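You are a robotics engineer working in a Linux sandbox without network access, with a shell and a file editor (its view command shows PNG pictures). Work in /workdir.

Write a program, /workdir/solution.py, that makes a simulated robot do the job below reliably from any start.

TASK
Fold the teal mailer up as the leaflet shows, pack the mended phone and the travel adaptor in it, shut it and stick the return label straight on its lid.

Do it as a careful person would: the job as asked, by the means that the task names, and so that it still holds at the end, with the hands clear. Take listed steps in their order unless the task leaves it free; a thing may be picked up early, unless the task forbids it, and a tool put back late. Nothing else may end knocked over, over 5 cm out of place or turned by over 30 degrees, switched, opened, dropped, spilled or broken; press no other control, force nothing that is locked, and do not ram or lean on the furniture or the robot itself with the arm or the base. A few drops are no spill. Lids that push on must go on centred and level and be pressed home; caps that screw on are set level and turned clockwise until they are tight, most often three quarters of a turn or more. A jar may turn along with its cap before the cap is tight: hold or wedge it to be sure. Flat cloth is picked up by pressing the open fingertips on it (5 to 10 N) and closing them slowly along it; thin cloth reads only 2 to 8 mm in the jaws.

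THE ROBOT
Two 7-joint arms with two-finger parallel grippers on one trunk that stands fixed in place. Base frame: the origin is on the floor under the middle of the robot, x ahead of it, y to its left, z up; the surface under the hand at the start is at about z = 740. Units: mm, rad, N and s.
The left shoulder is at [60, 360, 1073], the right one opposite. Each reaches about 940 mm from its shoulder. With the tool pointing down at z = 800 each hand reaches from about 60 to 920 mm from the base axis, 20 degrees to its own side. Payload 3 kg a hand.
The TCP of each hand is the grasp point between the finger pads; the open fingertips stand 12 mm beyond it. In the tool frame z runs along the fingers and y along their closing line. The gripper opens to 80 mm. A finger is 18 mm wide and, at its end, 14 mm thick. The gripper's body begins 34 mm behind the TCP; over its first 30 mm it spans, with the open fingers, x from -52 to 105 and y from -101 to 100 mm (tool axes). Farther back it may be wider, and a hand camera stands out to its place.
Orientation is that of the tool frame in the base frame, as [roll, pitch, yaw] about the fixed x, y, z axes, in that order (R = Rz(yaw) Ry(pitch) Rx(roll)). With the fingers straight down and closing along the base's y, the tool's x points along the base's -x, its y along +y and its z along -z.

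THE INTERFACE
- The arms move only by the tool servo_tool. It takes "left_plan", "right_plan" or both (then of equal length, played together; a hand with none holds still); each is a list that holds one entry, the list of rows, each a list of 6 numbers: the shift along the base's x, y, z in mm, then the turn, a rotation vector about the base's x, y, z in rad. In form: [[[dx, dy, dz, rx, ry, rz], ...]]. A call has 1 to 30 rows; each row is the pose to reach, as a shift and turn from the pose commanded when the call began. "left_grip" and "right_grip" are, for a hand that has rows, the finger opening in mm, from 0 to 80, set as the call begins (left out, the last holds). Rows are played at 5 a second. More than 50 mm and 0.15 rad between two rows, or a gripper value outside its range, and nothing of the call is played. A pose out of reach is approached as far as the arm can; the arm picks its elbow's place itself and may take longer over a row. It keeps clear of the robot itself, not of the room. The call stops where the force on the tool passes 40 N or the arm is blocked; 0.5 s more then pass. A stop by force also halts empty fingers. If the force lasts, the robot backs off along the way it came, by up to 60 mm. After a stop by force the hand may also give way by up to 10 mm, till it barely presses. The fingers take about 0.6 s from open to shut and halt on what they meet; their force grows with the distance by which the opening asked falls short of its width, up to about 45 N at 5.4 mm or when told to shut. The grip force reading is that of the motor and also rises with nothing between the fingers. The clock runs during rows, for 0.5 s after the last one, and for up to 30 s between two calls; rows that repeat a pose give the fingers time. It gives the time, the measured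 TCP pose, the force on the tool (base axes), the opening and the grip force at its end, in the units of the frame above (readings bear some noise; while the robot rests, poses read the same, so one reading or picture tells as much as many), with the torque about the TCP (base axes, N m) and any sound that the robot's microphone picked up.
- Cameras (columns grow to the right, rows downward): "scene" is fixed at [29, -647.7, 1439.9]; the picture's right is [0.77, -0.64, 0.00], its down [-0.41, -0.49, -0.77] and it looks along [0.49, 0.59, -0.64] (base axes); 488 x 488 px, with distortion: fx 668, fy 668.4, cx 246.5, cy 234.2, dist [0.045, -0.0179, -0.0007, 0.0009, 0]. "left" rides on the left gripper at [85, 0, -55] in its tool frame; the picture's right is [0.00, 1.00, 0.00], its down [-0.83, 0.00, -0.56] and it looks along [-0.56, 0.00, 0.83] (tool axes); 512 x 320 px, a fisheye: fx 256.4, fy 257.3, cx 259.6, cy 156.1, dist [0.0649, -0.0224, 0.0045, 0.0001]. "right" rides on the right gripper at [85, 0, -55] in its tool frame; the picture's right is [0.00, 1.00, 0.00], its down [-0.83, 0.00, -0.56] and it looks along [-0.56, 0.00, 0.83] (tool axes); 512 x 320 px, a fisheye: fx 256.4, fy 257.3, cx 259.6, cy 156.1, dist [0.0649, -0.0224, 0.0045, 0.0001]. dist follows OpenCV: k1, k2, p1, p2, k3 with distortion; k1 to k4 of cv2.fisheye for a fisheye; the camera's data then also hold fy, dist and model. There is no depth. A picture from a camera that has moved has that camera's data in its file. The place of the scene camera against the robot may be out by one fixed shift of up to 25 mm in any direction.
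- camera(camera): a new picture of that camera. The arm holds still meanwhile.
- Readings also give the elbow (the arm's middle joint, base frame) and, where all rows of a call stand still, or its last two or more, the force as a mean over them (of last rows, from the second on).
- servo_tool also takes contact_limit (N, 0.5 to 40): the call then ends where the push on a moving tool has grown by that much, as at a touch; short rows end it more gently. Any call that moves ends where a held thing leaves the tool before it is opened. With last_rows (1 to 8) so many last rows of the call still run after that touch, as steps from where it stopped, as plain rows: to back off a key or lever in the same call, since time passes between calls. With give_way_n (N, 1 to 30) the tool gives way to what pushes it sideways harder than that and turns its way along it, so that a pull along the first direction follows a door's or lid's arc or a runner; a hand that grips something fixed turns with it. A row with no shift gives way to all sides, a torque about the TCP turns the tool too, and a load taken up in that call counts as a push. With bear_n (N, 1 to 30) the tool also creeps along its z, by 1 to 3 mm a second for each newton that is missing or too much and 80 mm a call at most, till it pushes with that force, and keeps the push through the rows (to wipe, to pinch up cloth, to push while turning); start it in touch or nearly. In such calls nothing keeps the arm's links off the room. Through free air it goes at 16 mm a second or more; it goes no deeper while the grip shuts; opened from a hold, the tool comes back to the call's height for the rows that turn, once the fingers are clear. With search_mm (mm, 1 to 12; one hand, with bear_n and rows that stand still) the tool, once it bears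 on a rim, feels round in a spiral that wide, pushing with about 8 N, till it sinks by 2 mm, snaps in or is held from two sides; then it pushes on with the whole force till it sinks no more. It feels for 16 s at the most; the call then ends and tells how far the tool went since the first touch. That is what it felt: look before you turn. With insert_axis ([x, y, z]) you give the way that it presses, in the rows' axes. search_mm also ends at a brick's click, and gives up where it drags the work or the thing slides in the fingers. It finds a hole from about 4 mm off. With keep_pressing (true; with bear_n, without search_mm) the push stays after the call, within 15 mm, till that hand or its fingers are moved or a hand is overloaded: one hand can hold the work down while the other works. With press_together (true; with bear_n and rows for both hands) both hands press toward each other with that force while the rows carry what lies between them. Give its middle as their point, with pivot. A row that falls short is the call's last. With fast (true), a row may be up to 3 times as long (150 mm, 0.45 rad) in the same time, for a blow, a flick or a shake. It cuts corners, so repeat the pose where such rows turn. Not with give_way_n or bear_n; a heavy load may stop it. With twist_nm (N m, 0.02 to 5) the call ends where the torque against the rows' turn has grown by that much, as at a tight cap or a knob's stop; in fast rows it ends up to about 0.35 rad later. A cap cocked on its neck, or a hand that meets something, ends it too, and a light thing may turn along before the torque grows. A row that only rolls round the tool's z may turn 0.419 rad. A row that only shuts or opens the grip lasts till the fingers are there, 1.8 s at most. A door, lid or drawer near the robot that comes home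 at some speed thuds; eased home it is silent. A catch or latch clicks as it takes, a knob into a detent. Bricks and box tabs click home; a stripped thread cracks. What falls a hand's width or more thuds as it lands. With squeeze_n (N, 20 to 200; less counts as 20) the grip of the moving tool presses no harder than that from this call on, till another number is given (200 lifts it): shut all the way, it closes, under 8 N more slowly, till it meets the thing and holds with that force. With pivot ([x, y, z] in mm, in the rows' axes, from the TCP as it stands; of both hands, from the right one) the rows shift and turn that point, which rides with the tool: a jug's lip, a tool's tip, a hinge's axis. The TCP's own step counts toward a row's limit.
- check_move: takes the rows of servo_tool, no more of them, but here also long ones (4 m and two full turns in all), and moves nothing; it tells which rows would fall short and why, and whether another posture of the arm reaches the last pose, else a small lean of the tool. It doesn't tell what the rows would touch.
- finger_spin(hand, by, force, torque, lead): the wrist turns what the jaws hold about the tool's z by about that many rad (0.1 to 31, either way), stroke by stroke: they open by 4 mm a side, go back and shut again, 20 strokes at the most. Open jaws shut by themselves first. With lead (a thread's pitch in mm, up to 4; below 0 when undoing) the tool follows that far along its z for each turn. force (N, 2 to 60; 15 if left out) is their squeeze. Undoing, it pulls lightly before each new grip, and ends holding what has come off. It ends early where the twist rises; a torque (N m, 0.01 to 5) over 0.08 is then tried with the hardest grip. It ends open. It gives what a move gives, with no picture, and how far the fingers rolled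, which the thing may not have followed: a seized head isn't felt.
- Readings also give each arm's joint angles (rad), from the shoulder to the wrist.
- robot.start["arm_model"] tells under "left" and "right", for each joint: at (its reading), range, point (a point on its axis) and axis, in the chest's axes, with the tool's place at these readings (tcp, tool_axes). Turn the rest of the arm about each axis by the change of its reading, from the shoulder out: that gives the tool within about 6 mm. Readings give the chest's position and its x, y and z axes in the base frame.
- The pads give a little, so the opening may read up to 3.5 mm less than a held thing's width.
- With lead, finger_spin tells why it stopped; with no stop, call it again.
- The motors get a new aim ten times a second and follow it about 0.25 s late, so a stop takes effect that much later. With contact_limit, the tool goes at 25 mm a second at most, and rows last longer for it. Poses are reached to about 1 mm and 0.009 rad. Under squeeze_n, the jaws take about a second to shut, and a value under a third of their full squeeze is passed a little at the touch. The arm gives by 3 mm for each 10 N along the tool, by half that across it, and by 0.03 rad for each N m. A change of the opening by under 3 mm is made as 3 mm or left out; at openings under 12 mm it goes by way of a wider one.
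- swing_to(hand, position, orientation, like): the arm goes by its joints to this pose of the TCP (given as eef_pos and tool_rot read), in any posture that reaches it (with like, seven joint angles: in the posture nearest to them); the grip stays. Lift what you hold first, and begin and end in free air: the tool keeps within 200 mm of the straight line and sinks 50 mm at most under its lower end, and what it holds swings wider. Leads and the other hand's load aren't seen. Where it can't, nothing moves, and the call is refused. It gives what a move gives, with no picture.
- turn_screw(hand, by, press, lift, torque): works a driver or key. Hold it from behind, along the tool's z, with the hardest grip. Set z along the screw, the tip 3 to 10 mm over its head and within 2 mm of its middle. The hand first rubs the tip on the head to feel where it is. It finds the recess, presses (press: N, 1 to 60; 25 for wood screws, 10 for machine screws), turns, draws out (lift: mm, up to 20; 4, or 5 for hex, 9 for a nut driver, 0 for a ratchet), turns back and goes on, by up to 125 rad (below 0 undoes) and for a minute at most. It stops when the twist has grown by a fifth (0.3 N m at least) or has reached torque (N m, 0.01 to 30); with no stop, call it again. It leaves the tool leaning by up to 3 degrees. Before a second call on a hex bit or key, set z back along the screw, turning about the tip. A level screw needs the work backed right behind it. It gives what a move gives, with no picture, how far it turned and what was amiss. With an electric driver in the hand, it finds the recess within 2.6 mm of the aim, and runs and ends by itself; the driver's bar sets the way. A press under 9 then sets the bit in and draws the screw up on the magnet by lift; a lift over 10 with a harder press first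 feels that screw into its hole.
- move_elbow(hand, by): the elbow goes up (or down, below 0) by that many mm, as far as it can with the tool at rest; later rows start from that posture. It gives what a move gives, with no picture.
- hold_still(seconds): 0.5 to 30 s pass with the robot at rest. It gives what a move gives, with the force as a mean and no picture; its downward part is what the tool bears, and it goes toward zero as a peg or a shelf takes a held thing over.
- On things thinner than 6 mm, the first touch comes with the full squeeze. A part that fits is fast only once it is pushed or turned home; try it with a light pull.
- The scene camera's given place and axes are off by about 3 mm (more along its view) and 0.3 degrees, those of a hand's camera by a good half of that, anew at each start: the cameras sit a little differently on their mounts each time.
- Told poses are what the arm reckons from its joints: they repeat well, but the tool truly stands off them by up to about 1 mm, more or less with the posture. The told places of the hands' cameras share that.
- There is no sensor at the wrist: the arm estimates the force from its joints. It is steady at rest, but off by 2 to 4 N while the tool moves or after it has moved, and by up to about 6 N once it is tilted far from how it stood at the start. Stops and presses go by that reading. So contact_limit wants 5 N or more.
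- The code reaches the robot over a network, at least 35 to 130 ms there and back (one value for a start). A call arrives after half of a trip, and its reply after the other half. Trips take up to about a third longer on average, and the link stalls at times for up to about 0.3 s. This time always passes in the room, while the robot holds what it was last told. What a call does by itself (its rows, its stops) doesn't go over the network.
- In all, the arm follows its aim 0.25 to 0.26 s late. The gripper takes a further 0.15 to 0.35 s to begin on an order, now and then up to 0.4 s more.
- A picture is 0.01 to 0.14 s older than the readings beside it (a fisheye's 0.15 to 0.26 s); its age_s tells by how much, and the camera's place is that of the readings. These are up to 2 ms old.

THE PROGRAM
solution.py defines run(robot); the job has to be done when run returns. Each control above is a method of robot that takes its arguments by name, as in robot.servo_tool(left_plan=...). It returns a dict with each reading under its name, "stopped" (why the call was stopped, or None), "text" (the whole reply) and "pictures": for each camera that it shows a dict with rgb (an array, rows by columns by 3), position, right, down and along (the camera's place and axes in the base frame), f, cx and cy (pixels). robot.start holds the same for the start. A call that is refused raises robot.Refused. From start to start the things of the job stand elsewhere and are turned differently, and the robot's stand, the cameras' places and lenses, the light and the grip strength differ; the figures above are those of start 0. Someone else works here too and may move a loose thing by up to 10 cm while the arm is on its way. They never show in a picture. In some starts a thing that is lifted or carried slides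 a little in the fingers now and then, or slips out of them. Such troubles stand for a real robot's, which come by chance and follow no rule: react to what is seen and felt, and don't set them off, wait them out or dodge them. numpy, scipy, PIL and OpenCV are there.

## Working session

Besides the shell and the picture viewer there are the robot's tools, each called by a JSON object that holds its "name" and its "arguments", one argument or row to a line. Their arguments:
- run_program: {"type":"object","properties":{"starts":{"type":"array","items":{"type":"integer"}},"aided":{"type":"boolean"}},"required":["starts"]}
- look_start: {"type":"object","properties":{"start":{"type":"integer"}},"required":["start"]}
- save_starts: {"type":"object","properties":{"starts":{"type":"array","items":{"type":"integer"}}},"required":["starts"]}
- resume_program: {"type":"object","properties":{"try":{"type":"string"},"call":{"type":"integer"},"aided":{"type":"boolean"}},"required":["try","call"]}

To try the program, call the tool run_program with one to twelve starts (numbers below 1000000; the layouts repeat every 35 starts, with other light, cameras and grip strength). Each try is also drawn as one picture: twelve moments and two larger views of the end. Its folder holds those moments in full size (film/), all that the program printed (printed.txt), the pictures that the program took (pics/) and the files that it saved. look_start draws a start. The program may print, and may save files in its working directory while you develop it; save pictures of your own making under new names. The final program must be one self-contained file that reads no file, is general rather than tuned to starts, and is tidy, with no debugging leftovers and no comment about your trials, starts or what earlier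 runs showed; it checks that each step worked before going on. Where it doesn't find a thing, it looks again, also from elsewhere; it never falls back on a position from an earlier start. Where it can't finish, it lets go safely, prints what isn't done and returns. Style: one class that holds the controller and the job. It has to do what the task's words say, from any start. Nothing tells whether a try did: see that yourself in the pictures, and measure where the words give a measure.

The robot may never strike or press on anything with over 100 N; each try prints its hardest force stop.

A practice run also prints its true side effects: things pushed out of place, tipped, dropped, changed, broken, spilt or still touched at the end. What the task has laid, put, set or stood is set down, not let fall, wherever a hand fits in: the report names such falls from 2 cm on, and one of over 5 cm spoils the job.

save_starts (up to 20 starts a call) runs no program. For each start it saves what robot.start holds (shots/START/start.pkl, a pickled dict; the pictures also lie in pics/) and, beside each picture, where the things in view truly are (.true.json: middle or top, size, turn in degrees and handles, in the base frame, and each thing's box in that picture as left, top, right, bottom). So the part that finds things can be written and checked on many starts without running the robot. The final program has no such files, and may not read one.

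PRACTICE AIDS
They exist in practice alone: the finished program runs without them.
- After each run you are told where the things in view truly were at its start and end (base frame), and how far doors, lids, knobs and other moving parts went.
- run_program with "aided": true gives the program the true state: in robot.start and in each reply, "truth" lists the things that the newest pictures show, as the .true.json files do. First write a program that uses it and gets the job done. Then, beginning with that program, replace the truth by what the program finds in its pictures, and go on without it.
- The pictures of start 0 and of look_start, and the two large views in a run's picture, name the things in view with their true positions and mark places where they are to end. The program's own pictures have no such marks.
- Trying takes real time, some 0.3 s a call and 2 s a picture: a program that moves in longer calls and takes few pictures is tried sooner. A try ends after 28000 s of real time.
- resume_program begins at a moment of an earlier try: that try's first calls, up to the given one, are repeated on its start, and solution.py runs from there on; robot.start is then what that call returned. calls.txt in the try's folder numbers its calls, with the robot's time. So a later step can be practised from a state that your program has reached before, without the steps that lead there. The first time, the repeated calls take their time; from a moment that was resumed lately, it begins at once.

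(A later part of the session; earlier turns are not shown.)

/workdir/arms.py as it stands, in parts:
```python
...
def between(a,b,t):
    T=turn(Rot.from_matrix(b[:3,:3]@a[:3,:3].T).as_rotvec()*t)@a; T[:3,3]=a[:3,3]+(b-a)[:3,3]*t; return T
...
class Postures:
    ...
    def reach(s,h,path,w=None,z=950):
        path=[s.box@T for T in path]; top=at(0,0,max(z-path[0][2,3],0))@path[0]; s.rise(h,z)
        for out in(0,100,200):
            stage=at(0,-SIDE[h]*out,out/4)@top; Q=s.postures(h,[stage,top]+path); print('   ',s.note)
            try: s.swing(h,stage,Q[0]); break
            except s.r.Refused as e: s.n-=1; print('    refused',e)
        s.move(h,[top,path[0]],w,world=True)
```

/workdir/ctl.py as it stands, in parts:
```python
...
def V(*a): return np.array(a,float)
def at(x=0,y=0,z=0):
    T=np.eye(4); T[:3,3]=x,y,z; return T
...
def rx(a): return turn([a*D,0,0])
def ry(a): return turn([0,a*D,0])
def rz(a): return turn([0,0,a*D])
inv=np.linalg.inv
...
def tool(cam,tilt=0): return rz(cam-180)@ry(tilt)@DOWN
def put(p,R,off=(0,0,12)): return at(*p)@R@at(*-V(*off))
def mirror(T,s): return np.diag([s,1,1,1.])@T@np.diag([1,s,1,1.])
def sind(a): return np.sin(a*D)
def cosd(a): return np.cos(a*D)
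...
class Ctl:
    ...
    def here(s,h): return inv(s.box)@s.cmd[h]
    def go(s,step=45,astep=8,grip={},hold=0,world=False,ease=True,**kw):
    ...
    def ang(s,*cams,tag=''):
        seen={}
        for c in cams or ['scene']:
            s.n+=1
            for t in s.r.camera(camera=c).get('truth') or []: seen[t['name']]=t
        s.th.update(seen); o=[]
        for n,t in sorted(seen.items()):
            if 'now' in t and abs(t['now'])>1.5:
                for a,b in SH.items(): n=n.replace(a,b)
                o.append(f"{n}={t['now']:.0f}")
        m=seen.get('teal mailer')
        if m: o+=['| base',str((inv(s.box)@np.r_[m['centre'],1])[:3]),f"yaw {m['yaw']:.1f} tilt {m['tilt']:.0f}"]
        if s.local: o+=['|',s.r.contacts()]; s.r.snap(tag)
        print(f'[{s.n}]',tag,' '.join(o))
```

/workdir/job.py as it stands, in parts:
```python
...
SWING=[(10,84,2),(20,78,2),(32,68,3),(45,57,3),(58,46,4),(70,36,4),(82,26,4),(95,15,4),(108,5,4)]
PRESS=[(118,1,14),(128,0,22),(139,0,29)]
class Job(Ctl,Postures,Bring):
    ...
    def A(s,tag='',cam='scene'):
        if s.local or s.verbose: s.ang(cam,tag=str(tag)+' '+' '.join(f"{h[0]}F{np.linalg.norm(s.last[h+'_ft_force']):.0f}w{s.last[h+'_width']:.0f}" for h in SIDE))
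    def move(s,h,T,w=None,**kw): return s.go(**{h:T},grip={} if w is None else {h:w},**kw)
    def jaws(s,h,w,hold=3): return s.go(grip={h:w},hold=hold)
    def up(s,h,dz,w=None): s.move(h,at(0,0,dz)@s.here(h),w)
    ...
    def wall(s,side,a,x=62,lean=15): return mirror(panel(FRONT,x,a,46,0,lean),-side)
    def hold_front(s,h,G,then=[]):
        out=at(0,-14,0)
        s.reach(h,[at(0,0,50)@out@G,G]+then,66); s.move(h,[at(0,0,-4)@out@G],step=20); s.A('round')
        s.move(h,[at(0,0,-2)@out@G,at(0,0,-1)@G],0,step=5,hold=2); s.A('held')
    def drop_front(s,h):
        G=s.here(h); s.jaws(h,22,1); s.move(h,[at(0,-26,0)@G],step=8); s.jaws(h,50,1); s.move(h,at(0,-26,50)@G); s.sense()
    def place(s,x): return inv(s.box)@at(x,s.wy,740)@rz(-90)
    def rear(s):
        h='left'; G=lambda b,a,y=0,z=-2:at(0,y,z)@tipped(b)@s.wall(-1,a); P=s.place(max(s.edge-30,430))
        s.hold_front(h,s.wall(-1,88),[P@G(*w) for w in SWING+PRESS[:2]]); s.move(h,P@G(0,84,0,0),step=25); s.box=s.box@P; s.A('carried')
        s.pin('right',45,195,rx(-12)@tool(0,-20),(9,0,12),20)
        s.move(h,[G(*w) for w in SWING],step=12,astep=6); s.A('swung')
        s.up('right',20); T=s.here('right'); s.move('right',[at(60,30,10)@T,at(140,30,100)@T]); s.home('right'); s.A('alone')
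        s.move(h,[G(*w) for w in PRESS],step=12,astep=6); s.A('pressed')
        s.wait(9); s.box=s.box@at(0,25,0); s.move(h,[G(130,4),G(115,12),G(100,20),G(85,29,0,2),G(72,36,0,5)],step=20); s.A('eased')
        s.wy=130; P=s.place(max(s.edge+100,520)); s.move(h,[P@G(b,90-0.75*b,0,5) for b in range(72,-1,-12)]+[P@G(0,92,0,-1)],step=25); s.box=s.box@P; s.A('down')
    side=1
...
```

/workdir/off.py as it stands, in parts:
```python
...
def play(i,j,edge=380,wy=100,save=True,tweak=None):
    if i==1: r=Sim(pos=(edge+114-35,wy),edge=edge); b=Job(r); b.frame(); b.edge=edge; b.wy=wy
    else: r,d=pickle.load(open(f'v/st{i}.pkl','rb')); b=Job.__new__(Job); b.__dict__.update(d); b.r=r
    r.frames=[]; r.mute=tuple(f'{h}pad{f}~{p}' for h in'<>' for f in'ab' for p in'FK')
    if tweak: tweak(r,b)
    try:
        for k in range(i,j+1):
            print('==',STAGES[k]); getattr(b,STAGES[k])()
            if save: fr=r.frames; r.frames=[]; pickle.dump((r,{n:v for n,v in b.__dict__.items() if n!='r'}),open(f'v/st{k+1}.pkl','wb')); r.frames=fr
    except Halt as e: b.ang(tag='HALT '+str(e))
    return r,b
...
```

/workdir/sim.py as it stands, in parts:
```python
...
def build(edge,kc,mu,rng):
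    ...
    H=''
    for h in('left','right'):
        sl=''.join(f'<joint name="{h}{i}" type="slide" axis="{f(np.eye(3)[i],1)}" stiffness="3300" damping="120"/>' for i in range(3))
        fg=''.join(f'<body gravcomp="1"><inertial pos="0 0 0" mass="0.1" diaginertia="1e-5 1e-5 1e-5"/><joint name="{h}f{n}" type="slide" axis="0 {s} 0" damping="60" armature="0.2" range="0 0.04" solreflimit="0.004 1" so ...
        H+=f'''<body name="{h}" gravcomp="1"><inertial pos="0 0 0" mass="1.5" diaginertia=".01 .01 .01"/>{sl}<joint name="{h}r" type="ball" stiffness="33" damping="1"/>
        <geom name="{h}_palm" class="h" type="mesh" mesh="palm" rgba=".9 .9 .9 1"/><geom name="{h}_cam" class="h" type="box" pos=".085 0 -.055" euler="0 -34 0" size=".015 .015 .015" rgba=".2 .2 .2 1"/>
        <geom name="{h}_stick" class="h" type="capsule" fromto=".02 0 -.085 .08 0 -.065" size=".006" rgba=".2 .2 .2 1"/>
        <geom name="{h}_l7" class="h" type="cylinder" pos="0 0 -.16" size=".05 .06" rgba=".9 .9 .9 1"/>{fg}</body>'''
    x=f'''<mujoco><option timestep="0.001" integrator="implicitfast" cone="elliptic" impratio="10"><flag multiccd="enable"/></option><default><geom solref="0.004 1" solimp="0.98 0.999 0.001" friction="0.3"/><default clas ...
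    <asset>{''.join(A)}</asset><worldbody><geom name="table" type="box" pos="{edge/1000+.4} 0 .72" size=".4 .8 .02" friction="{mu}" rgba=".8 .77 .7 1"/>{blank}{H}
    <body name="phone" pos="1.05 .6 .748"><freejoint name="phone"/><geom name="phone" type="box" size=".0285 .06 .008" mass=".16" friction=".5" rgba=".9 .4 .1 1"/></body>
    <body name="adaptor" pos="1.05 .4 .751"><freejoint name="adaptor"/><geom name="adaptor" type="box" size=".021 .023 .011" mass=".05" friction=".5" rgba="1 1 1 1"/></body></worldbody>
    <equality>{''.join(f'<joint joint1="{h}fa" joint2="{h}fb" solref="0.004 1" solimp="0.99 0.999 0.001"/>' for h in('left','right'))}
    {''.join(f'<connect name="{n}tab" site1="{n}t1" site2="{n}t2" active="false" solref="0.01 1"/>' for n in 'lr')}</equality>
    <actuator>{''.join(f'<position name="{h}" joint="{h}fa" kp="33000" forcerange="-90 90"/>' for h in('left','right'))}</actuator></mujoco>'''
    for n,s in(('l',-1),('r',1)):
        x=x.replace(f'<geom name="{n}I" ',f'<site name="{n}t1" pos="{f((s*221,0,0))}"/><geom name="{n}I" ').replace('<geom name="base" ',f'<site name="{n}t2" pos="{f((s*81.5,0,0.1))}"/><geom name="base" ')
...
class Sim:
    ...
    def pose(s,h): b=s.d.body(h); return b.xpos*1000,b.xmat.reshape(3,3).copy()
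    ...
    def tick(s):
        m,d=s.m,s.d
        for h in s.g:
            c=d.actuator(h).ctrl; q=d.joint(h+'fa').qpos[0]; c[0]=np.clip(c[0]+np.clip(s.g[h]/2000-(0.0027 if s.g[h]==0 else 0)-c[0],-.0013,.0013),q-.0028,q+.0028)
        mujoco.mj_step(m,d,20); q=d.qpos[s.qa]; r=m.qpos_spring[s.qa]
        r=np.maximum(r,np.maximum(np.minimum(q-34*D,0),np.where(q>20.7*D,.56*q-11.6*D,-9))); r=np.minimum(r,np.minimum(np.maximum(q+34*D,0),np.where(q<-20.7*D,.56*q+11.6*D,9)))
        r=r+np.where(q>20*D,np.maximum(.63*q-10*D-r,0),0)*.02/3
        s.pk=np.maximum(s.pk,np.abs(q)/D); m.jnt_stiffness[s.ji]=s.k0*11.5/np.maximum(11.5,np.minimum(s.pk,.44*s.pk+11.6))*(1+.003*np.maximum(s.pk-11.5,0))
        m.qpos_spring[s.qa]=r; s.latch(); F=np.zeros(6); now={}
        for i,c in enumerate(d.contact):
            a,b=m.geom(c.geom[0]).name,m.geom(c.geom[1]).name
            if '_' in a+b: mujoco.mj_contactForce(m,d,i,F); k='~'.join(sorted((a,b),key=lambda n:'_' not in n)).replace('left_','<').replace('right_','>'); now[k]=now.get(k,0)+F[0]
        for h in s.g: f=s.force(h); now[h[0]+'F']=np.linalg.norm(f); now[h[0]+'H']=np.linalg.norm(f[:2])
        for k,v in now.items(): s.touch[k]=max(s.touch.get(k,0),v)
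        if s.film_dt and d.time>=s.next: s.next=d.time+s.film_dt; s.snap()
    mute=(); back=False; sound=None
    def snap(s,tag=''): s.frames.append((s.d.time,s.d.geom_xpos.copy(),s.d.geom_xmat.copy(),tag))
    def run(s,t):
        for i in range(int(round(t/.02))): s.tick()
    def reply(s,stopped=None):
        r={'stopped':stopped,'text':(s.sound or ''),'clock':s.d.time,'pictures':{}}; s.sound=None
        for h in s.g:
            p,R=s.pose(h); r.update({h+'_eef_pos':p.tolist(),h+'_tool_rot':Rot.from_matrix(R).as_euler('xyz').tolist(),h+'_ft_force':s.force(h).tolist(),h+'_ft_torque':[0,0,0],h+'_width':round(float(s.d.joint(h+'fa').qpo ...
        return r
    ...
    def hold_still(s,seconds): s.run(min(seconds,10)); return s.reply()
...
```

```bash
cd /workdir && cp job.py job_D.py && python3 - <<'E'
s=open('job.py').read()
i=s.index("        s.wy=130; P=s.place"); 
s=s[:i]+'''        s.wy=30; P=s.place(s.edge+12); s.move(h,[P@G(b,90-0.75*b,0,5) for b in range(72,-1,-12)]+[P@G(0,90,0,-1)],step=25); s.box=s.box@P; s.A('down')
    side=1
    def wait(s,t): s.n+=1; s.last=s.r.hold_still(seconds=t)
    def tip(s,p,lean,cam=180,yaw=0): return mirror(put(p[:3],rz(yaw)@ry(lean)@tool(cam)),s.side)
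    def prod(s,x,y,z,front=0,out=0): return mirror(put((x,y,z),ry(out)@rx(front)@tool(270)),s.side)
    def rock(s,t,*hands):
        P=at(s.edge,s.wy,740)@rz(-90)@rx(t)@at(0,12,0)
        s.go(**{h:[between(s.box,P,u)@s.here(h) for u in(.25,.5,.75,1)] for h in hands},world=True,step=20,astep=4); s.box=P
    def ears(s):
        h,o='right','left'; s.rock(25,o); s.A('rocked')
        be=lambda a,e=28,off=8:s.tip(at(0,51.5,1.5)@rx(88)@V(84.9+e*cosd(a)+off*sind(a),32,e*sind(a)-off*cosd(a),1),65,0,50)
        s.reach(h,[at(50,30,60)@be(-15),at(30,10,0)@be(-15),be(-15),be(95)],0); s.move(h,[at(30,10,0)@be(-15),be(-15)],step=25); s.A('behind')
        s.move(h,[be(a) for a in range(0,96,19)],step=10); s.A('first')
        s.move(h,[be(60),be(30),at(40,10,0)@be(30),at(70,20,60)@be(30)],step=20); s.A('off')
    def ears2(s):
        h,o='right','left'; P=lambda x,y,z=32:s.prod(x,y,z,12,10)
        s.reach(h,[P(160,0,80),P(150,8),P(58,12),P(125,-75),P(58,-10)],0); s.move(h,P(150,8),step=25); s.A('beside')
        s.move(h,[P(110,12),P(58,13)],step=12,hold=15); s.A('back ear')
        s.move(h,[P(120,12),P(160,-10),P(160,-70),P(125,-72)],step=25); s.A('before')
        s.move(h,[P(125,-50),P(122,-30),P(108,-14),P(58,-9)],step=12,hold=15); s.A('front ear')
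        s.move(h,[P(125,-9),P(150,-20,70)],step=20); s.A('ears')
    def roll(s):
        h,o='right','left'; s.rock(0,o); G=s.here(o); T=lambda x,y,z,front=40:s.prod(x,y,z,front)
        s.reach(h,[T(208,-70,70),T(205,-20,30),T(131,-30,98),rx(25)@T(72,-10,64,0),rx(25)@T(85,-10,22,0)],0,z=900); s.go(**{h:T(208,-70,32),o:at(0,15,62)@G},step=15)
        s.move(h,[T(208,-15,30),T(206,-15,42)],step=15)
        s.go(**{h:T(203,-30,48),o:G},step=15); s.A('level')
        s.move(h,[T(195,-30,58),T(179,-30,74),T(157,-30,90),T(131,-30,98),T(104,-30,98),T(100,-15,98,10)],step=15); s.A('raised')
        s.rock(25,h,o); s.A('rocked')
        s.move(h,[T(92,-10,98,5),T(78,-10,92,0),T(73,-10,76,0)],step=8); s.A('over'); s.move(h,T(73,-10,66,0),step=4); s.A(66)
    def latch(s):
        h='right'; N=lambda x,z:s.prod(x,-10,z)
        s.move(h,N(73,64),56,step=2,hold=3); s.A('open'); s.move(h,N(73,28),step=6); s.A('down')
        for w,x in((36,78),(22,82),(11,85)): s.move(h,N(x,28),w,step=2,hold=4); s.A(w); s.fine()
        for z in(22,18,14): s.move(h,N(85,z),step=2); s.A(z); s.fine()
        s.jaws(h,30); s.A('open'); s.fine(); s.up(h,70); s.A('up','right'); s.fine()
    def fine(s): print('      ',np.round([s.th['teal mailer right '+n]['now'] for n in('outer wall','wall top','inner wall')],1),s.last['right_width'],s.last.get('right_grasp_force'),(inv(s.box)@s.pose('right')@V(0,0,12,1))[:3],s.last['text'][-60:] if s.local else '')
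STAGES=['setup','front','rear','ears','ears2','roll','latch']
'''
open('job.py','w').write(s)
E
time python3 off.py 2 6 -50,25,1.0,20 2>&1 | cut -c1-260
```

```text
== rear
    left margin 0.32 out 330 [-1.46, 0.72, 1.77, 2.65, -0.79, 0.69, -0.62]
[29] round lF0w66 rF0w30 F=65 lW=3 | base [1.4 0.3 1.5] yaw -90.0 tilt 0 |  | l:j4 0.38 r:j4 0.71 gap 152BW
[31] held lF8w2 rF0w30 F=88 lW=3 | base [ 0.7 -0.7  1.5] yaw -90.1 tilt 0 | <finb~F:17 lF:16 | l:j4 0.48 r:j4 0.71 gap 319WP
[33] carried lF4w2 rF0w30 F=83 lW=3 | base [0.6 1.4 1.5] yaw -90.0 tilt 0 | lF:26 lH:9 | l:j4 0.40 r:j4 0.71 gap 325WP
    right margin 0.40 out 307 [-0.12, 0.82, 0.87, 1.55, -0.22, 0.99, -0.85]
[38] pinned lF2w2 rF22w-0 F=83 lW=3 | base [0.7 1.2 1.5] yaw -90.0 tilt 0 | >finb~L:22 rF:22 | l:j4 0.40 r:j2 0.60 gap 128PP
[40] swung lF13w2 rF22w-0 B=104 F=12 lW=3 | base [-0.6 69.8 51.7] yaw -91.1 tilt 104 | <fina~F:7 >finb~L:22 lF:23 lH:21 rF:24 rH:10 | l:j4 0.29 r:j2 0.60 gap 89PL
    right margin 0.40 out 330 [-0.56, -0.06, 0.79, 2.37, 0.06, 0.81, 0.18]
[46] alone lF10w2 rF0w-0 B=103 F=11 lW=3 | base [-0.  73.1 51.9] yaw -90.1 tilt 104 | >finb~L:21 lF:14 rF:21 | l:j2 0.87 r:j2 0.60 gap 84PL
[48] pressed lF11w2 rF0w-0 B=136 F=2 lW=3 L=4 | base [  0.1 117.7  39.2] yaw -90.0 tilt 139 | lF:13 | l:j2 0.48 r:j4 0.66 gap 296LP
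[51] eased lF1w2 rF0w-0 B=78 F=32 lW=3 | base [-0.6 32.3 55.9] yaw -90.1 tilt 76 | lF:11 | l:j2 0.57 r:j4 0.66 gap 290LP
[53] down lF4w2 rF0w-0 B=76 F=87 lW=3 | base [0.2 0.3 2.8] yaw -90.1 tilt 1 | lF:11 | l:j4 0.27 r:j4 0.66 gap 232LP
== ears
[55] rocked lF8w2 rF0w-0 B=76 F=83 lW=3 | base [0.2 0.4 0.2] yaw -90.1 tilt 19 | lF:8 | l:j6 0.02 MISS 98 r:j4 0.66 gap 305WP
    right margin 0.40 out 330 [-1.2, 0.77, 1.48, 2.41, 0.02, 0.94, -2.25]
[59] behind lF9w2 rF2w-0 B=89 F=81 lW=3 rbe=5 | base [-1.2  0.1 -0.2] yaw -89.8 tilt 17 | >fina~rbe:13 lF:17 lH:9 rF:16 rH:13 | l:j6 0.02 MISS 98 r:j4 0.62 gap 190PT
[61] first lF30w2 rF36w-0 B=97 F=84 lW=2 L=-3 rbe=39 rO=-3 rT=2 | base [-5.5 -7.4  2.2] yaw -92.3 tilt 19 | <palm~L:1 <palm~lW:3 >fina~rbe:16 >finb~rbe:27 lF:31 lH:31 rF:39 rH:35 | l:j6 0.02 MISS 98 r:j4 0.60 gap 156PP
[63] off lF7w2 rF0w-0 B=82 F=81 lW=2 rbe=14 | base [ 0.1 -0.7 -0.2] yaw -90.3 tilt 17 | <palm~L:0 <palm~lW:3 >fina~rbe:6 >finb~rbe:23 lF:30 lH:30 rF:31 rH:27 | l:j6 0.02 MISS 98 r:j4 0.52 gap 173PP
== ears2
    right margin 0.02 out 261 [-0.12, -0.44, 0.66, 2.81, -2.07, -0.09, -3.62]
[68] beside lF6w2 rF0w-0 B=82 F=79 lW=2 rbe=14 | base [-0.  -0.5 -0.5] yaw -90.3 tilt 15 |  | l:j6 0.02 MISS 98 r:j7 0.16 gap 125LP
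[70] back ear lF6w2 rF0w-0 B=82 F=78 lW=2 rbe=14 | base [-0.  -0.5 -0.8] yaw -90.3 tilt 14 |  | l:j6 0.02 MISS 98 r:j7 0.21 gap 44LP
[72] before lF6w2 rF0w-0 B=82 F=77 lW=2 rbe=14 | base [-0.  -0.5 -0.9] yaw -90.3 tilt 13 |  | l:j6 0.02 MISS 98 r:j7 0.25 gap 62LP
[74] HALT force right 42 B=78 F=80 lW=2 lO=2 rbe=14 rfe=82 | base [-11.8   6.4   1. ] yaw -84.3 tilt 14 | <finb~F:7 >fina~rfe:42 lF:38 lH:38 rF:42 rH:42 | l:j6 0.02 MISS 98 r:j7 0.29 gap 54LP
real	0m13.951s
user	0m12.667s
sys	0m0.233s
```

```bash
cd /workdir && python3 - <<'E'
s=open('job.py').read()
s=s.replace("s.wy=30; P=s.place(s.edge+12); s.move(h,[P@G(b,90-0.75*b,0,5) for b in range(72,-1,-12)]+[P@G(0,90,0,-1)],step=25); s.box=s.box@P; s.A('down')",
"s.wy=30; P=s.place(max(s.edge+60,450)); s.move(h,[P@G(b,85-0.7*b,0,5) for b in range(72,-1,-12)]+[P@G(0,84,0,-1)],step=25); s.box=s.box@P; s.A('down'); s.drop_front(h)")
s=s.replace('''    def rock(s,t,*hands):
        P=at(s.edge,s.wy,740)@rz(-90)@rx(t)@at(0,12,0)
''','''    def ledge(s,t,y): return at(s.edge,s.wy,740)@rz(-90)@rx(t)@at(0,-y,0)
    def rock(s,t,y,*hands):
        P=s.ledge(t,y)
''')
s=s.replace("h,o='right','left'; s.rock(25,o); s.A('rocked')","h,o='right','left'; G=s.wall(-s.side,90); s.hold_front(o,G,[inv(s.box)@s.ledge(t,20)@G for t in(0,25)]); s.rock(0,-12,o); s.rock(25,20,o); s.A('rocked')")
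s=s.replace("s.rock(0,o); G","s.rock(0,-60,o); G").replace("s.rock(25,h,o); s.A('rocked')","s.rock(0,-12,h,o); s.rock(25,-12,h,o); s.A('rocked')")
s=s.replace("[between(s.box,P,u)@s.here(h) for u in(.25,.5,.75,1)]","[s.ledge(t0+(t-t0)*u,y0+(y-y0)*u)@s.here(h) if s.tilt else between(s.box,P,u)@s.here(h) for u in(.25,.5,.75,1)]").replace("        P=s.ledge(t,y)\n","        P=s.ledge(t,y); t0,y0=s.tilt or(0,0)\n").replace("step=20,astep=4); s.box=P","step=20,astep=4); s.box=P; s.tilt=t,y").replace("    side=1\n","    side=1; tilt=None\n")
open('job.py','w').write(s)
s=open('ctl.py').read()
s=s.replace("""f"yaw {m['yaw']:.1f} tilt {m['tilt']:.0f}"]""","""f"yaw {m['yaw']:.1f} t{m['tilt']:.0f}"]""")
open('ctl.py','w').write(s)
E
time python3 off.py 2 6 -50,25,1.0,20 2>&1 | cut -c1-260 | sed -n '/down/,$p'
```

```text
[53] down lF4w2 rF0w-0 B=76 F=81 lW=3 | base [0.2 0.1 2.8] yaw -90.1 t1 | lF:9 | l:j4 0.40 r:j4 0.66 gap 222LP
[58] sense B=75 F=42 lW=3 | base [-0.2 15.8  1.5] yaw -90.2 t0 | <finb~F:10 | l:j4 0.28 r:j4 0.66 gap 272PP
== ears
    left margin 0.27 out 320 [-1.21, 0.93, 1.72, 2.62, -1.02, 0.84, -0.28]
[63] round lF0w66 rF0w-0 B=75 F=40 lW=3 | base [0.4 1.5 1.5] yaw -90.6 t0 |  | l:j4 0.23 r:j4 0.66 gap 238PP
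[65] held lF18w9 rF0w-0 B=74 F=46 lW=3 | base [-7.3 38.7  1.5] yaw -89.3 t0 | <fina~F:9 lF:18 | l:j4 0.52 r:j4 0.66 gap 263WP
[68] rocked lF3w4 rF0w-0 B=73 F=42 lW=3 | base [-11.8  51.4   5.1] yaw -87.2 t32 | <fina~F:19 lF:16 | l:j4 0.26 r:j4 0.66 gap 270WP
    right margin 0.40 out 330 [-1.28, 0.57, 1.57, 2.5, 0.27, 0.93, -2.43]
[72] behind lF0w-0 rF0w-0 B=73 F=41 lW=3 | base [-13.8  47.8   5.5] yaw -86.8 t33 | <fina~F:16 <finb~F:2 >finb~rbe:1 >palm~rbe:2 | l:j4 0.26 r:j4 0.53 gap 170PT
[74] first lF0w-0 rF2w-0 B=73 F=41 lW=3 | base [-32.9 -17.5   1. ] yaw -84.4 t26 | <palm~L:1 >cam~table:8 >finb~rbe:1 rF:8 | l:j4 0.26 r:j4 0.53 gap 130PP
[76] off lF0w-0 rF0w-0 B=73 F=41 lW=3 | base [-32.9 -17.5   1. ] yaw -84.4 t26 |  | l:j4 0.26 r:j4 0.43 gap 147PP
== ears2
    right margin 0.12 out 285 [-0.14, -0.54, 0.82, 2.78, -2.37, -0.16, -3.16]
[81] beside lF0w-0 rF0w-0 B=73 F=41 lW=3 | base [-32.9 -17.5   1. ] yaw -84.4 t26 |  | l:j4 0.26 r:j4 0.20 gap 108PP
[83] back ear lF0w-0 rF0w-0 B=73 F=41 lW=3 | base [-32.9 -17.5   1. ] yaw -84.4 t26 |  | l:j4 0.26 r:j7 0.12 gap 17PP
[85] before lF0w-0 rF0w-0 B=73 F=41 lW=3 | base [-32.9 -17.5   1. ] yaw -84.4 t26 |  | l:j4 0.26 r:j7 0.16 gap 39PP
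[87] front ear lF0w-0 rF0w-0 B=73 F=40 lW=3 | base [-32.9 -17.5   1. ] yaw -84.4 t26 |  | l:j4 0.26 r:j7 0.15 gap 17PP
[89] ears lF0w-0 rF0w-0 B=73 F=40 lW=3 | base [-32.9 -17.5   1. ] yaw -84.5 t26 |  | l:j4 0.26 r:j7 0.18 gap 35PP
== roll
    right margin 0.18 out 112 [-0.61, -0.52, 1.31, 2.72, -2.64, -0.04, -2.84]
[97] level lF0w-0 rF0w-0 B=69 F=40 lW=3 | base [-43.2 -54.3  12.6] yaw -94.1 t12 | <palm~F:1 <palm~L:1 | l:j4 0.29 r:j5 0.14 gap 100LP
[99] raised lF0w-0 rF0w-0 B=69 F=40 lW=3 | base [-43.2 -54.2  12.6] yaw -94.1 t12 |  | l:j4 0.49 r:j6 0.02 MISS 29 gap 39LP
[102] rocked lF0w-0 rF0w-0 B=69 F=40 lW=3 | base [-43.4  -7.6   0.1] yaw -94.1 t7 | <finb~F:0 <palm~L:1 | l:j4 0.32 r:j6 0.02 MISS 16 gap 22WB
[104] over lF0w-0 rF0w-0 B=69 F=40 lW=3 | base [-43.4  -7.6   0.1] yaw -94.1 t7 |  | l:j4 0.32 r:j6 0.27 gap 19WB
[106] 66 lF0w-0 rF0w-0 B=69 F=40 lW=3 | base [-43.4  -7.6   0.1] yaw -94.1 t7 |  | l:j4 0.32 r:j6 0.29 gap 17WB
== latch
[108] open lF0w-0 rF0w56 B=69 F=40 lW=3 | base [-43.4  -7.6   0.1] yaw -94.1 t7 |  | l:j4 0.32 r:j6 0.31 gap 16WB
[110] down lF0w-0 rF0w56 B=69 F=40 lW=3 | base [-43.4  -7.6   0.1] yaw -94.1 t6 |  | l:j4 0.32 r:j6 0.32 gap 14WB
[112] 36 lF0w-0 rF0w36 B=69 F=40 lW=3 | base [-43.4  -7.6   0.1] yaw -94.1 t6 |  | l:j4 0.32 r:j5 0.34 gap 16WB
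       [ 0. -0. -0.] 36.0 None [ 78. -10.  28.] 
[114] 22 lF0w-0 rF0w22 B=69 F=40 lW=3 | base [-43.4  -7.6   0.1] yaw -94.1 t6 |  | l:j4 0.32 r:j5 0.33 gap 21WB
       [ 0. -0. -0.] 22.0 None [ 82. -10.  28.] 
[116] 11 lF0w-0 rF0w11 B=69 F=40 lW=3 | base [-43.4  -7.6   0.1] yaw -94.1 t6 |  | l:j4 0.32 r:j5 0.33 gap 24WB
       [ 0. -0. -0.] 11.0 None [ 85. -10.  28.] 
[118] 22 lF0w-0 rF0w11 B=69 F=40 lW=3 | base [-43.4  -7.6   0.1] yaw -94.1 t6 |  | l:j4 0.32 r:j5 0.33 gap 25WB
       [ 0. -0. -0.] 11.0 None [ 85. -10.  22.] 
[120] 18 lF0w-0 rF0w11 B=69 F=40 lW=3 | base [-43.4  -7.6   0.1] yaw -94.1 t6 |  | l:j4 0.32 r:j5 0.33 gap 26WB
       [ 0. -0. -0.] 11.0 None [ 85. -10.  18.] 
[122] 14 lF0w-0 rF0w11 B=69 F=40 lW=3 | base [-43.4  -7.6   0.1] yaw -94.1 t6 |  | l:j4 0.32 r:j5 0.33 gap 26WB
       [ 0. -0. -0.] 11.0 None [ 85. -10.  14.] 
[124] open lF0w-0 rF0w30 B=69 F=40 lW=3 | base [-43.4  -7.6   0.1] yaw -94.1 t6 |  | l:j4 0.32 r:j5 0.33 gap 27WB
       [ 0. -0. -0.] 30.0 None [ 85. -10.  14.] 
[126] up lF0w-0 rF0w30 B=69 F=40 lW=3 | base [-43.4  -7.6   0.1] yaw -94.1 t6 |  | l:j4 0.32 r:j5 0.29 gap 25WB
       [ 0. -0. -0.] 30.0 None [ 85. -10.  84.] 
real	0m20.385s
user	0m18.580s
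sys	0m0.152s
```

```bash
cd /workdir && python3 - <<'E'
s=open('job.py').read()
s=s.replace("s.wy=30; P=s.place(max(s.edge+60,450)); s.move(h,[P@G(b,85-0.7*b,0,5) for b in range(72,-1,-12)]+[P@G(0,84,0,-1)],step=25); s.box=s.box@P; s.A('down'); s.drop_front(h)",
"s.wy=30; P=s.place(max(s.edge+60,450)); s.move(h,[P@G(b,90-0.75*b,0,5) for b in range(72,-1,-12)]+[P@G(0,91,0,0)],step=25); s.box=s.box@P; s.jaws(h,7); s.jaws(h,0); s.A('down')")
s=s.replace("h,o='right','left'; G=s.wall(-s.side,90); s.hold_front(o,G,[inv(s.box)@s.ledge(t,20)@G for t in(0,25)]); s.rock","h,o='right','left'; s.rock")
s=s.replace("[P@G(*w) for w in SWING+PRESS[:2]]); s.move","[P@G(*w) for w in SWING+PRESS[:2]+SWING[::-3]]+[inv(s.box)@s.ledge(t,20)@s.wall(-1,90) for t in(0,25)]); s.move").replace("    def rear(s):\n","    def rear(s):\n        s.wy=30\n").replace("s.wy=30; P=s.place(max(s.edge+60","P=s.place(max(s.edge+60")
open('job.py','w').write(s)
E
time python3 off.py 2 6 -50,25,1.0,20 2>&1 | cut -c1-230 | grep -v '^\[[2-5]' | head -36
```

```text
== rear
    left margin 0.26 out 276 [-1.38, 1.01, 1.71, 2.61, -1.07, 0.91, -0.44]
    right margin 0.40 out 330 [-0.3, 0.73, 0.92, 1.71, -0.2, 0.96, -0.94]
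    right margin 0.40 out 330 [-0.67, -0.09, 0.82, 2.39, 0.09, 0.81, 0.09]
== ears
    right margin 0.40 out 330 [-1.28, 0.57, 1.57, 2.5, 0.27, 0.93, -2.43]
[62] behind lF4w2 rF2w-0 B=82 F=85 lW=3 rbe=5 | base [-0.4 -0.2  3.1] yaw -90.6 t21 | >fina~rbe:3 | l:j4 0.26 r:j4 0.53 gap 170PP
[64] first lF31w2 rF32w-0 B=94 F=87 lW=2 L=-4 rbe=42 | base [-6.2 -7.9  3.8] yaw -92.4 t21 | <palm~L:3 <palm~lW:3 >fina~rbe:6 >finb~rbe:32 lF:32 lH:32 rF:33 rH:32 | l:j4 0.26 r:j4 0.53 gap 129PP
[66] off lF4w2 rF0w-0 B=82 F=85 lW=2 rbe=16 | base [-0.2 -0.1  3.3] yaw -90.5 t20 | <palm~L:3 <palm~lW:3 >fina~rbe:4 >finb~rbe:27 lF:29 lH:29 rF:28 rH:26 | l:j4 0.26 r:j4 0.43 gap 146PP
== ears2
    right margin 0.12 out 285 [-0.14, -0.54, 0.82, 2.78, -2.37, -0.16, -3.16]
[71] beside lF4w2 rF0w-0 B=82 F=85 lW=2 rbe=16 | base [-0.4  0.1  3.4] yaw -90.4 t20 |  | l:j4 0.26 r:j4 0.20 gap 108PP
[73] back ear lF4w2 rF0w-0 B=82 F=84 lW=2 rbe=16 | base [-0.4  0.2  3.6] yaw -90.3 t19 |  | l:j4 0.26 r:j7 0.12 gap 17PP
[75] before lF4w2 rF0w-0 B=82 F=84 lW=2 rbe=16 | base [-0.4  0.2  3.6] yaw -90.3 t19 |  | l:j4 0.26 r:j7 0.16 gap 39PP
[77] HALT force right 41 B=79 F=86 lW=2 lO=2 rbe=16 rfe=82 | base [-11.9   6.6   5.2] yaw -84.7 t20 | <finb~F:7 >fina~rfe:41 lF:38 lH:38 rF:41 rH:40 | l:j4 0.26 r:j7 0.19 gap 39PP
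real	0m15.303s
user	0m13.509s
sys	0m0.130s
```

```bash
cd /workdir && python3 - <<'E'
s=open('job.py').read()
i=s.index("    def ears(s):"); j=s.index("    def roll(s):")
s=s[:i]+'''    def ears(s):
        h,o='right','left'; P=lambda x,y,z=32:s.prod(x,y,z,12,10)
        def E(a,e=30,lean=None): return mirror(at(0,51.5,1.5)@rx(-8)@at(84.9,0,0)@rz(-a)@put((e,0,27),ry(35-a/3.5)@tool(0)),s.side)
        s.reach(h,[at(45,0,60)@E(0),E(0),E(45),E(90),P(58,12),P(125,-75),P(58,-10)],46); s.move(h,E(0),step=15); s.A('astride')
        s.jaws(h,6); s.A('shut'); s.move(h,[E(a) for a in range(10,91,10)],astep=6); s.A('90')
        s.move(h,at(-16,0,0)@E(90),40,hold=2); s.move(h,[P(60,16),P(40,15)],step=10,hold=15); s.A('back ear')
        s.move(h,[P(85,14),P(95,10,75)],step=20); s.A('up')
    def ears2(s):
        h,o='right','left'; P=lambda x,y,z=32:s.prod(x,y,z,12,10)
        s.move(h,[P(125,-75,85),P(125,-75)],0,step=25); s.A('before')
        s.move(h,[P(125,-50),P(122,-30),P(108,-14),P(58,-9)],step=12,hold=15); s.A('front ear')
        s.move(h,[P(125,-9),P(150,-20,70)],step=20); s.A('ears')
'''+s[j:]
s=s.replace("s.rock(0,-60,o); G","G")
s=s.replace("s.rock(0,-12,h,o); s.rock(25,-12,h,o)","s.rock(0,20,h,o); s.rock(25,20,h,o)")
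open('job.py','w').write(s)
s=open('sim.py').read()
s=s.replace("            if '_' in a+b:","            if '_' in a+b or s.cards and 'table' not in a+b:").replace("    mute=();","    cards=False; mute=();")
open('sim.py','w').write(s)
s=open('off.py').read()
s=s.replace("    r.frames=[]; r.mute","    r.cards='CARDS' in os.environ; r.frames=[]; r.mute")
open('off.py','w').write(s)
E
time CARDS=1 python3 off.py 3 4 -50,25,1.0,20 2>&1 | cut -c1-230 | head -36
```

```text
== ears
    right margin 0.40 out 145 [0.51, 0.05, -0.2, 2.39, 0.9, 0.85, -1.88]
[59] astride lF3w2 rF0w46 B=76 F=87 lW=3 | base [-0.4  1.2  3.9] yaw -89.9 t3 |  | l:j4 0.52 r:j4 0.65 gap 171PT
[61] shut lF3w2 rF1w6 B=78 F=87 lW=3 rbe=5 | base [-0.4  0.2  3.9] yaw -90.4 t3 | >padb~rbe:2 | l:j4 0.52 r:j4 0.80 gap 171PT
[63] 90 lF4w2 rF4w6 B=80 F=87 lW=3 rbe=84 | base [-1.5  1.   4.6] yaw -89.7 t3 | >padb~rbe:4 | l:j4 0.52 r:j4 0.67 gap 29PP
[66] back ear lF4w2 rF4w40 B=85 F=87 lW=3 rbe=122 | base [-3.1  1.1  4.2] yaw -89.2 t3 | >padb~rbe:7 lF:9 lH:9 rF:10 rH:10 | l:j4 0.52 r:j6 0.69 gap -1PP
[68] up lF3w2 rF0w40 B=81 F=87 lW=3 rbe=70 | base [-2.1  1.2  4.3] yaw -89.5 t3 | >padb~rbe:3 | l:j4 0.52 r:j4 0.56 gap 16PP
== ears2
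[70] before lF3w2 rF0w-0 B=81 F=87 lW=3 rbe=70 | base [-2.   1.1  4.4] yaw -89.6 t3 |  | l:j4 0.52 r:j4 0.33 gap 55LP
[72] front ear lF4w2 rF3w-0 B=77 F=87 lW=3 rbe=70 rfe=141 | base [-2.5 -0.5  4.5] yaw -90.5 t3 | <finb~F:6 >fina~rfe:37 lF:39 lH:39 rF:40 rH:39 | l:j4 0.52 r:j4 0.54 gap 17PP
[74] ears lF3w2 rF0w-0 B=77 F=86 lW=3 rbe=58 rfe=69 | base [-1.5  0.2  4.7] yaw -90.4 t4 | >fina~rfe:8 >finb~rbe:1 rF:8 | l:j4 0.52 r:j4 0.44 gap 35PP
real	0m4.633s
user	0m4.069s
sys	0m0.165s
```

```bash
cd /workdir && sed -i 's/impratio="10">/impratio="10" noslip_iterations="4">/' sim.py && python3 - <<'E'
s=open('job.py').read()
s=s.replace("+[P@G(0,91,0,0)],step=25); s.box=s.box@P; s.jaws(h,7); s.jaws(h,0); s.A('down')","+[P@G(0,91,0,-1)],step=25); s.box=s.box@P; s.A('down')")
s=s.replace("s.move(h,[P(125,-50),P(122,-30),P(108,-14),P(58,-9)],step=12,hold=15); s.A('front ear')","\n        for p in((125,-50),(122,-30),(108,-14),(95,-12),(80,-11),(70,-10),(58,-9)): s.move(h,P(*p),step=12); s.A(p)").replace("        \n        for p","        for p")
open('job.py','w').write(s)
E
time CARDS=1 python3 off.py 1 4 -50,25,1.0,20 2>&1 | cut -c1-230 | sed -n '/down/,$p'
```

```text
[53] down lF7w2 rF0w-0 B=77 F=90 lW=4 | base [0.1 0.3 1.5] yaw -90.1 t0 | lF:10 | l:j4 0.50 r:j4 0.64 gap 260LP
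== ears
    right margin 0.40 out 145 [0.51, 0.05, -0.2, 2.39, 0.9, 0.85, -1.88]
[57] astride lF7w2 rF0w46 B=77 F=90 lW=4 | base [0.2 0.3 1.5] yaw -90.0 t0 |  | l:j4 0.52 r:j4 0.65 gap 171PT
[59] shut lF7w2 rF1w6 B=77 F=90 lW=4 rbe=3 | base [0.3 0.1 1.5] yaw -90.1 t0 | >padb~rbe:1 | l:j4 0.52 r:j4 0.80 gap 171PT
[61] 90 lF9w2 rF4w6 B=77 F=90 lW=4 rbe=85 | base [-0.4  0.7  2. ] yaw -89.7 t0 | >padb~rbe:4 lF:9 | l:j4 0.52 r:j4 0.67 gap 29PP
[64] back ear lF7w2 rF5w40 B=85 F=90 lW=4 rbe=125 | base [-2.3  0.5  1.5] yaw -89.3 t0 | >padb~rbe:7 lF:11 rF:10 rH:10 | l:j4 0.52 r:j6 0.69 gap -1PP
[66] up lF7w2 rF0w40 B=81 F=90 lW=4 rbe=72 | base [-1.2  0.6  1.5] yaw -89.5 t0 | >padb~rbe:3 lF:8 | l:j4 0.52 r:j4 0.56 gap 16PP
== ears2
[68] before lF7w2 rF0w-0 B=82 F=90 lW=4 rbe=72 | base [-0.6  0.2  1.6] yaw -89.8 t0 |  | l:j4 0.52 r:j4 0.33 gap 55LP
[70] (125, -50) lF9w2 rF3w-0 B=81 F=90 lW=4 rbe=72 rfe=7 | base [-1.7  3.2  1.5] yaw -88.3 t0 | >fina~rfe:3 lF:9 | l:j4 0.52 r:j4 0.54 gap 80LP
[72] (122, -30) lF10w3 rF5w-0 B=80 F=90 lW=4 rbe=72 rfe=28 | base [-4.1  7.2  1.5] yaw -85.7 t0 | <finb~F:3 >fina~rfe:6 lF:11 | l:j4 0.52 r:j4 0.57 gap 77LP
[74] (108, -14) lF10w3 rF7w-0 B=80 F=91 lW=4 rbe=72 rfe=60 | base [-6.6  8.4  1.6] yaw -84.2 t0 | <finb~F:4 >fina~rfe:6 lF:11 | l:j4 0.52 r:j4 0.59 gap 64LP
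[76] (95, -12) lF11w3 rF12w-0 B=80 F=91 lW=4 rbe=72 rfe=81 | base [-8.3  7.5  1.8] yaw -84.4 t0 | <finb~F:3 >fina~rfe:12 lF:13 lH:10 rF:13 rH:13 | l:j4 0.52 r:j4 0.61 gap 52LP
[78] (80, -11) lF31w4 rF32w-0 B=80 F=91 lW=4 rbe=72 rfe=91 | base [-15.6   7.2   2.4] yaw -83.5 t1 | <finb~F:4 >fina~rfe:33 lF:31 lH:31 rF:33 rH:33 | l:j4 0.52 r:j4 0.63 gap 38LP
[80] (70, -10) lF6w2 rF5w-0 B=78 F=90 lW=4 rbe=72 rfe=135 | base [-2.4  0.2  1.9] yaw -89.9 t0 | <finb~F:4 >fina~rfe:34 lF:37 lH:37 rF:39 rH:39 | l:j4 0.52 r:j6 0.64 gap 29PP
[82] (58, -9) lF4w2 rF4w-0 B=78 F=90 lW=4 rbe=72 rfe=139 | base [-0.8 -0.8  1.8] yaw -90.5 t0 | >fina~rfe:5 | l:j4 0.52 r:j6 0.65 gap 17PP
[84] ears lF4w2 rF0w-0 B=79 F=89 lW=4 rbe=59 rfe=63 | base [0.7 0.2 2.2] yaw -90.6 t0 | >fina~rfe:8 >finb~rbe:1 rF:8 | l:j4 0.52 r:j4 0.44 gap 35PP
real	0m48.212s
user	0m46.048s
sys	0m0.116s
```

```bash
cd /workdir && python3 - <<'E'
s=open('job.py').read()
i=s.index("    def ears(s):"); j=s.index("    def roll(s):")
s=s[:i]+'''    def ear(s,k,a):
        hinge=at(0,51.5*k,1.5)@rx(-10*(k>0))@at(84.9,0,0)@rz(-k*a)
        return mirror(hinge@put((30,0,26),ry(35-a/7)@tool(0) if k>0 else ry(15-a/3.5)@tool(180)),s.side)
    def crease(s,h,k):
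        E=lambda a:s.ear(k,a); y=2+23*k; P=lambda x,z=28:s.prod(x,y,z,12,15)
        s.move(h,E(0),step=15); s.A('astride'); s.jaws(h,0); s.A('shut'); s.move(h,[E(a) for a in range(10,91,10)],astep=6); s.A('90')
        s.move(h,P(78),22,hold=2); s.move(h,P(50),step=8,hold=20); s.A('bent'); s.move(h,[P(82),P(90,85)],step=20); s.A('up')
    def ears(s):
        h='right'; E=s.ear; out=at(s.side*45,0,60)
        s.reach(h,[out@E(1,0),E(1,0),E(1,45),E(1,90),E(-1,90),E(-1,45),E(-1,0)],46); s.crease(h,1)
    def ears2(s):
        h='right'; E=s.ear; s.move(h,[at(0,-20,55)@E(-1,45),at(0,0,55)@E(-1,0)],30); s.crease(h,-1)
'''+s[j:]
open('job.py','w').write(s)
E
time CARDS=1 python3 off.py 3 6 -50,25,1.0,20 2>&1 | cut -c1-230
```

```text
== ears
    right margin 0.40 out 225 [-1.22, 1.1, 1.51, 2.39, -0.69, 0.77, -0.75]
[57] astride lF7w2 rF0w46 B=77 F=90 lW=4 | base [0.2 0.3 1.5] yaw -90.0 t0 |  | l:j4 0.52 r:j2 0.52 gap 171PT
[59] shut lF7w2 rF0w2 B=80 F=90 lW=4 | base [0.2 0.3 1.5] yaw -90.1 t0 | >pada~rbe:45 >padb~rbe:45 | l:j4 0.52 r:j2 0.52 gap 171PT
[61] 90 lF9w2 rF14w2 B=72 F=91 lW=4 L=2 rbe=89 | base [ 0.2 -3.3  1.5] yaw -91.0 t0 | >fina~rbe:13 >finb~rbe:6 >pada~rbe:51 >padb~rbe:56 lF:29 lH:28 rF:33 rH:33 | l:j4 0.52 r:j6 0.40 gap 29PP
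[64] bent lF8w2 rF8w22 B=87 F=90 lW=4 rbe=128 | base [-4.1  1.5  2.2] yaw -88.4 t0 | >pada~rbe:25 >padb~rbe:29 lF:10 lH:9 rF:14 rH:12 | l:j4 0.52 r:j6 0.42 gap 17PP
[66] up lF7w2 rF0w22 B=80 F=90 lW=4 rbe=74 | base [-1.1  0.3  2.7] yaw -89.7 t1 | >padb~rbe:4 | l:j4 0.52 r:j6 0.43 gap 34PP
== ears2
[69] astride lF7w2 rF0w30 B=81 F=90 lW=4 rbe=74 | base [-0.3 -0.1  2.9] yaw -90.1 t1 |  | l:j4 0.52 r:j4 0.37 gap 62LP
[71] shut lF9w2 rF1w2 B=81 F=90 lW=4 rbe=74 | base [-0.3  0.1  2.8] yaw -90.1 t1 | >pada~rfe:45 >padb~rfe:45 lF:9 | l:j4 0.52 r:j4 0.41 gap 78LC
[73] 90 lF81w4 rF16w2 B=75 F=76 lW=4 rbe=74 rfe=90 | base [2.2 6.2 1.6] yaw -89.6 t0 | >finb~rfe:9 >pada~rfe:48 >padb~rfe:56 lF:82 lH:33 rF:32 rH:32 | l:j4 0.52 r:j4 0.42 gap 30PP
[76] bent lF66w4 rF32w25 B=74 F=81 lW=4 rbe=74 rfe=133 | base [-0.8 10.1  1.6] yaw -88.7 t0 | >fina~rfe:13 >finb~rfe:14 >pada~rfe:23 >padb~rfe:29 lF:81 lH:32 rF:35 rH:35 | l:j4 0.52 r:j6 0.34 gap 16LP
[78] up lF65w4 rF0w22 B=74 F=80 lW=4 rbe=74 rfe=78 | base [1.7 9.3 1.5] yaw -88.9 t0 | >fina~rfe:12 >finb~rfe:12 >padb~rfe:22 lF:66 lH:11 rF:27 rH:27 | l:j4 0.52 r:j6 0.34 gap 32LP
== roll
    right margin 0.03 out 254 [-1.38, 1.16, 1.69, 3.01, -2.13, 1.3, 1.86]
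[83] HALT force left 66 B=75 F=84 lW=4 rbe=74 rfe=78 | base [9.9 4.7 2.5] yaw -90.3 t1 | lF:70 lH:22 | l:j4 0.52 r:j7 0.03 gap 55LP
real	0m28.994s
user	0m26.608s
sys	0m0.185s
```

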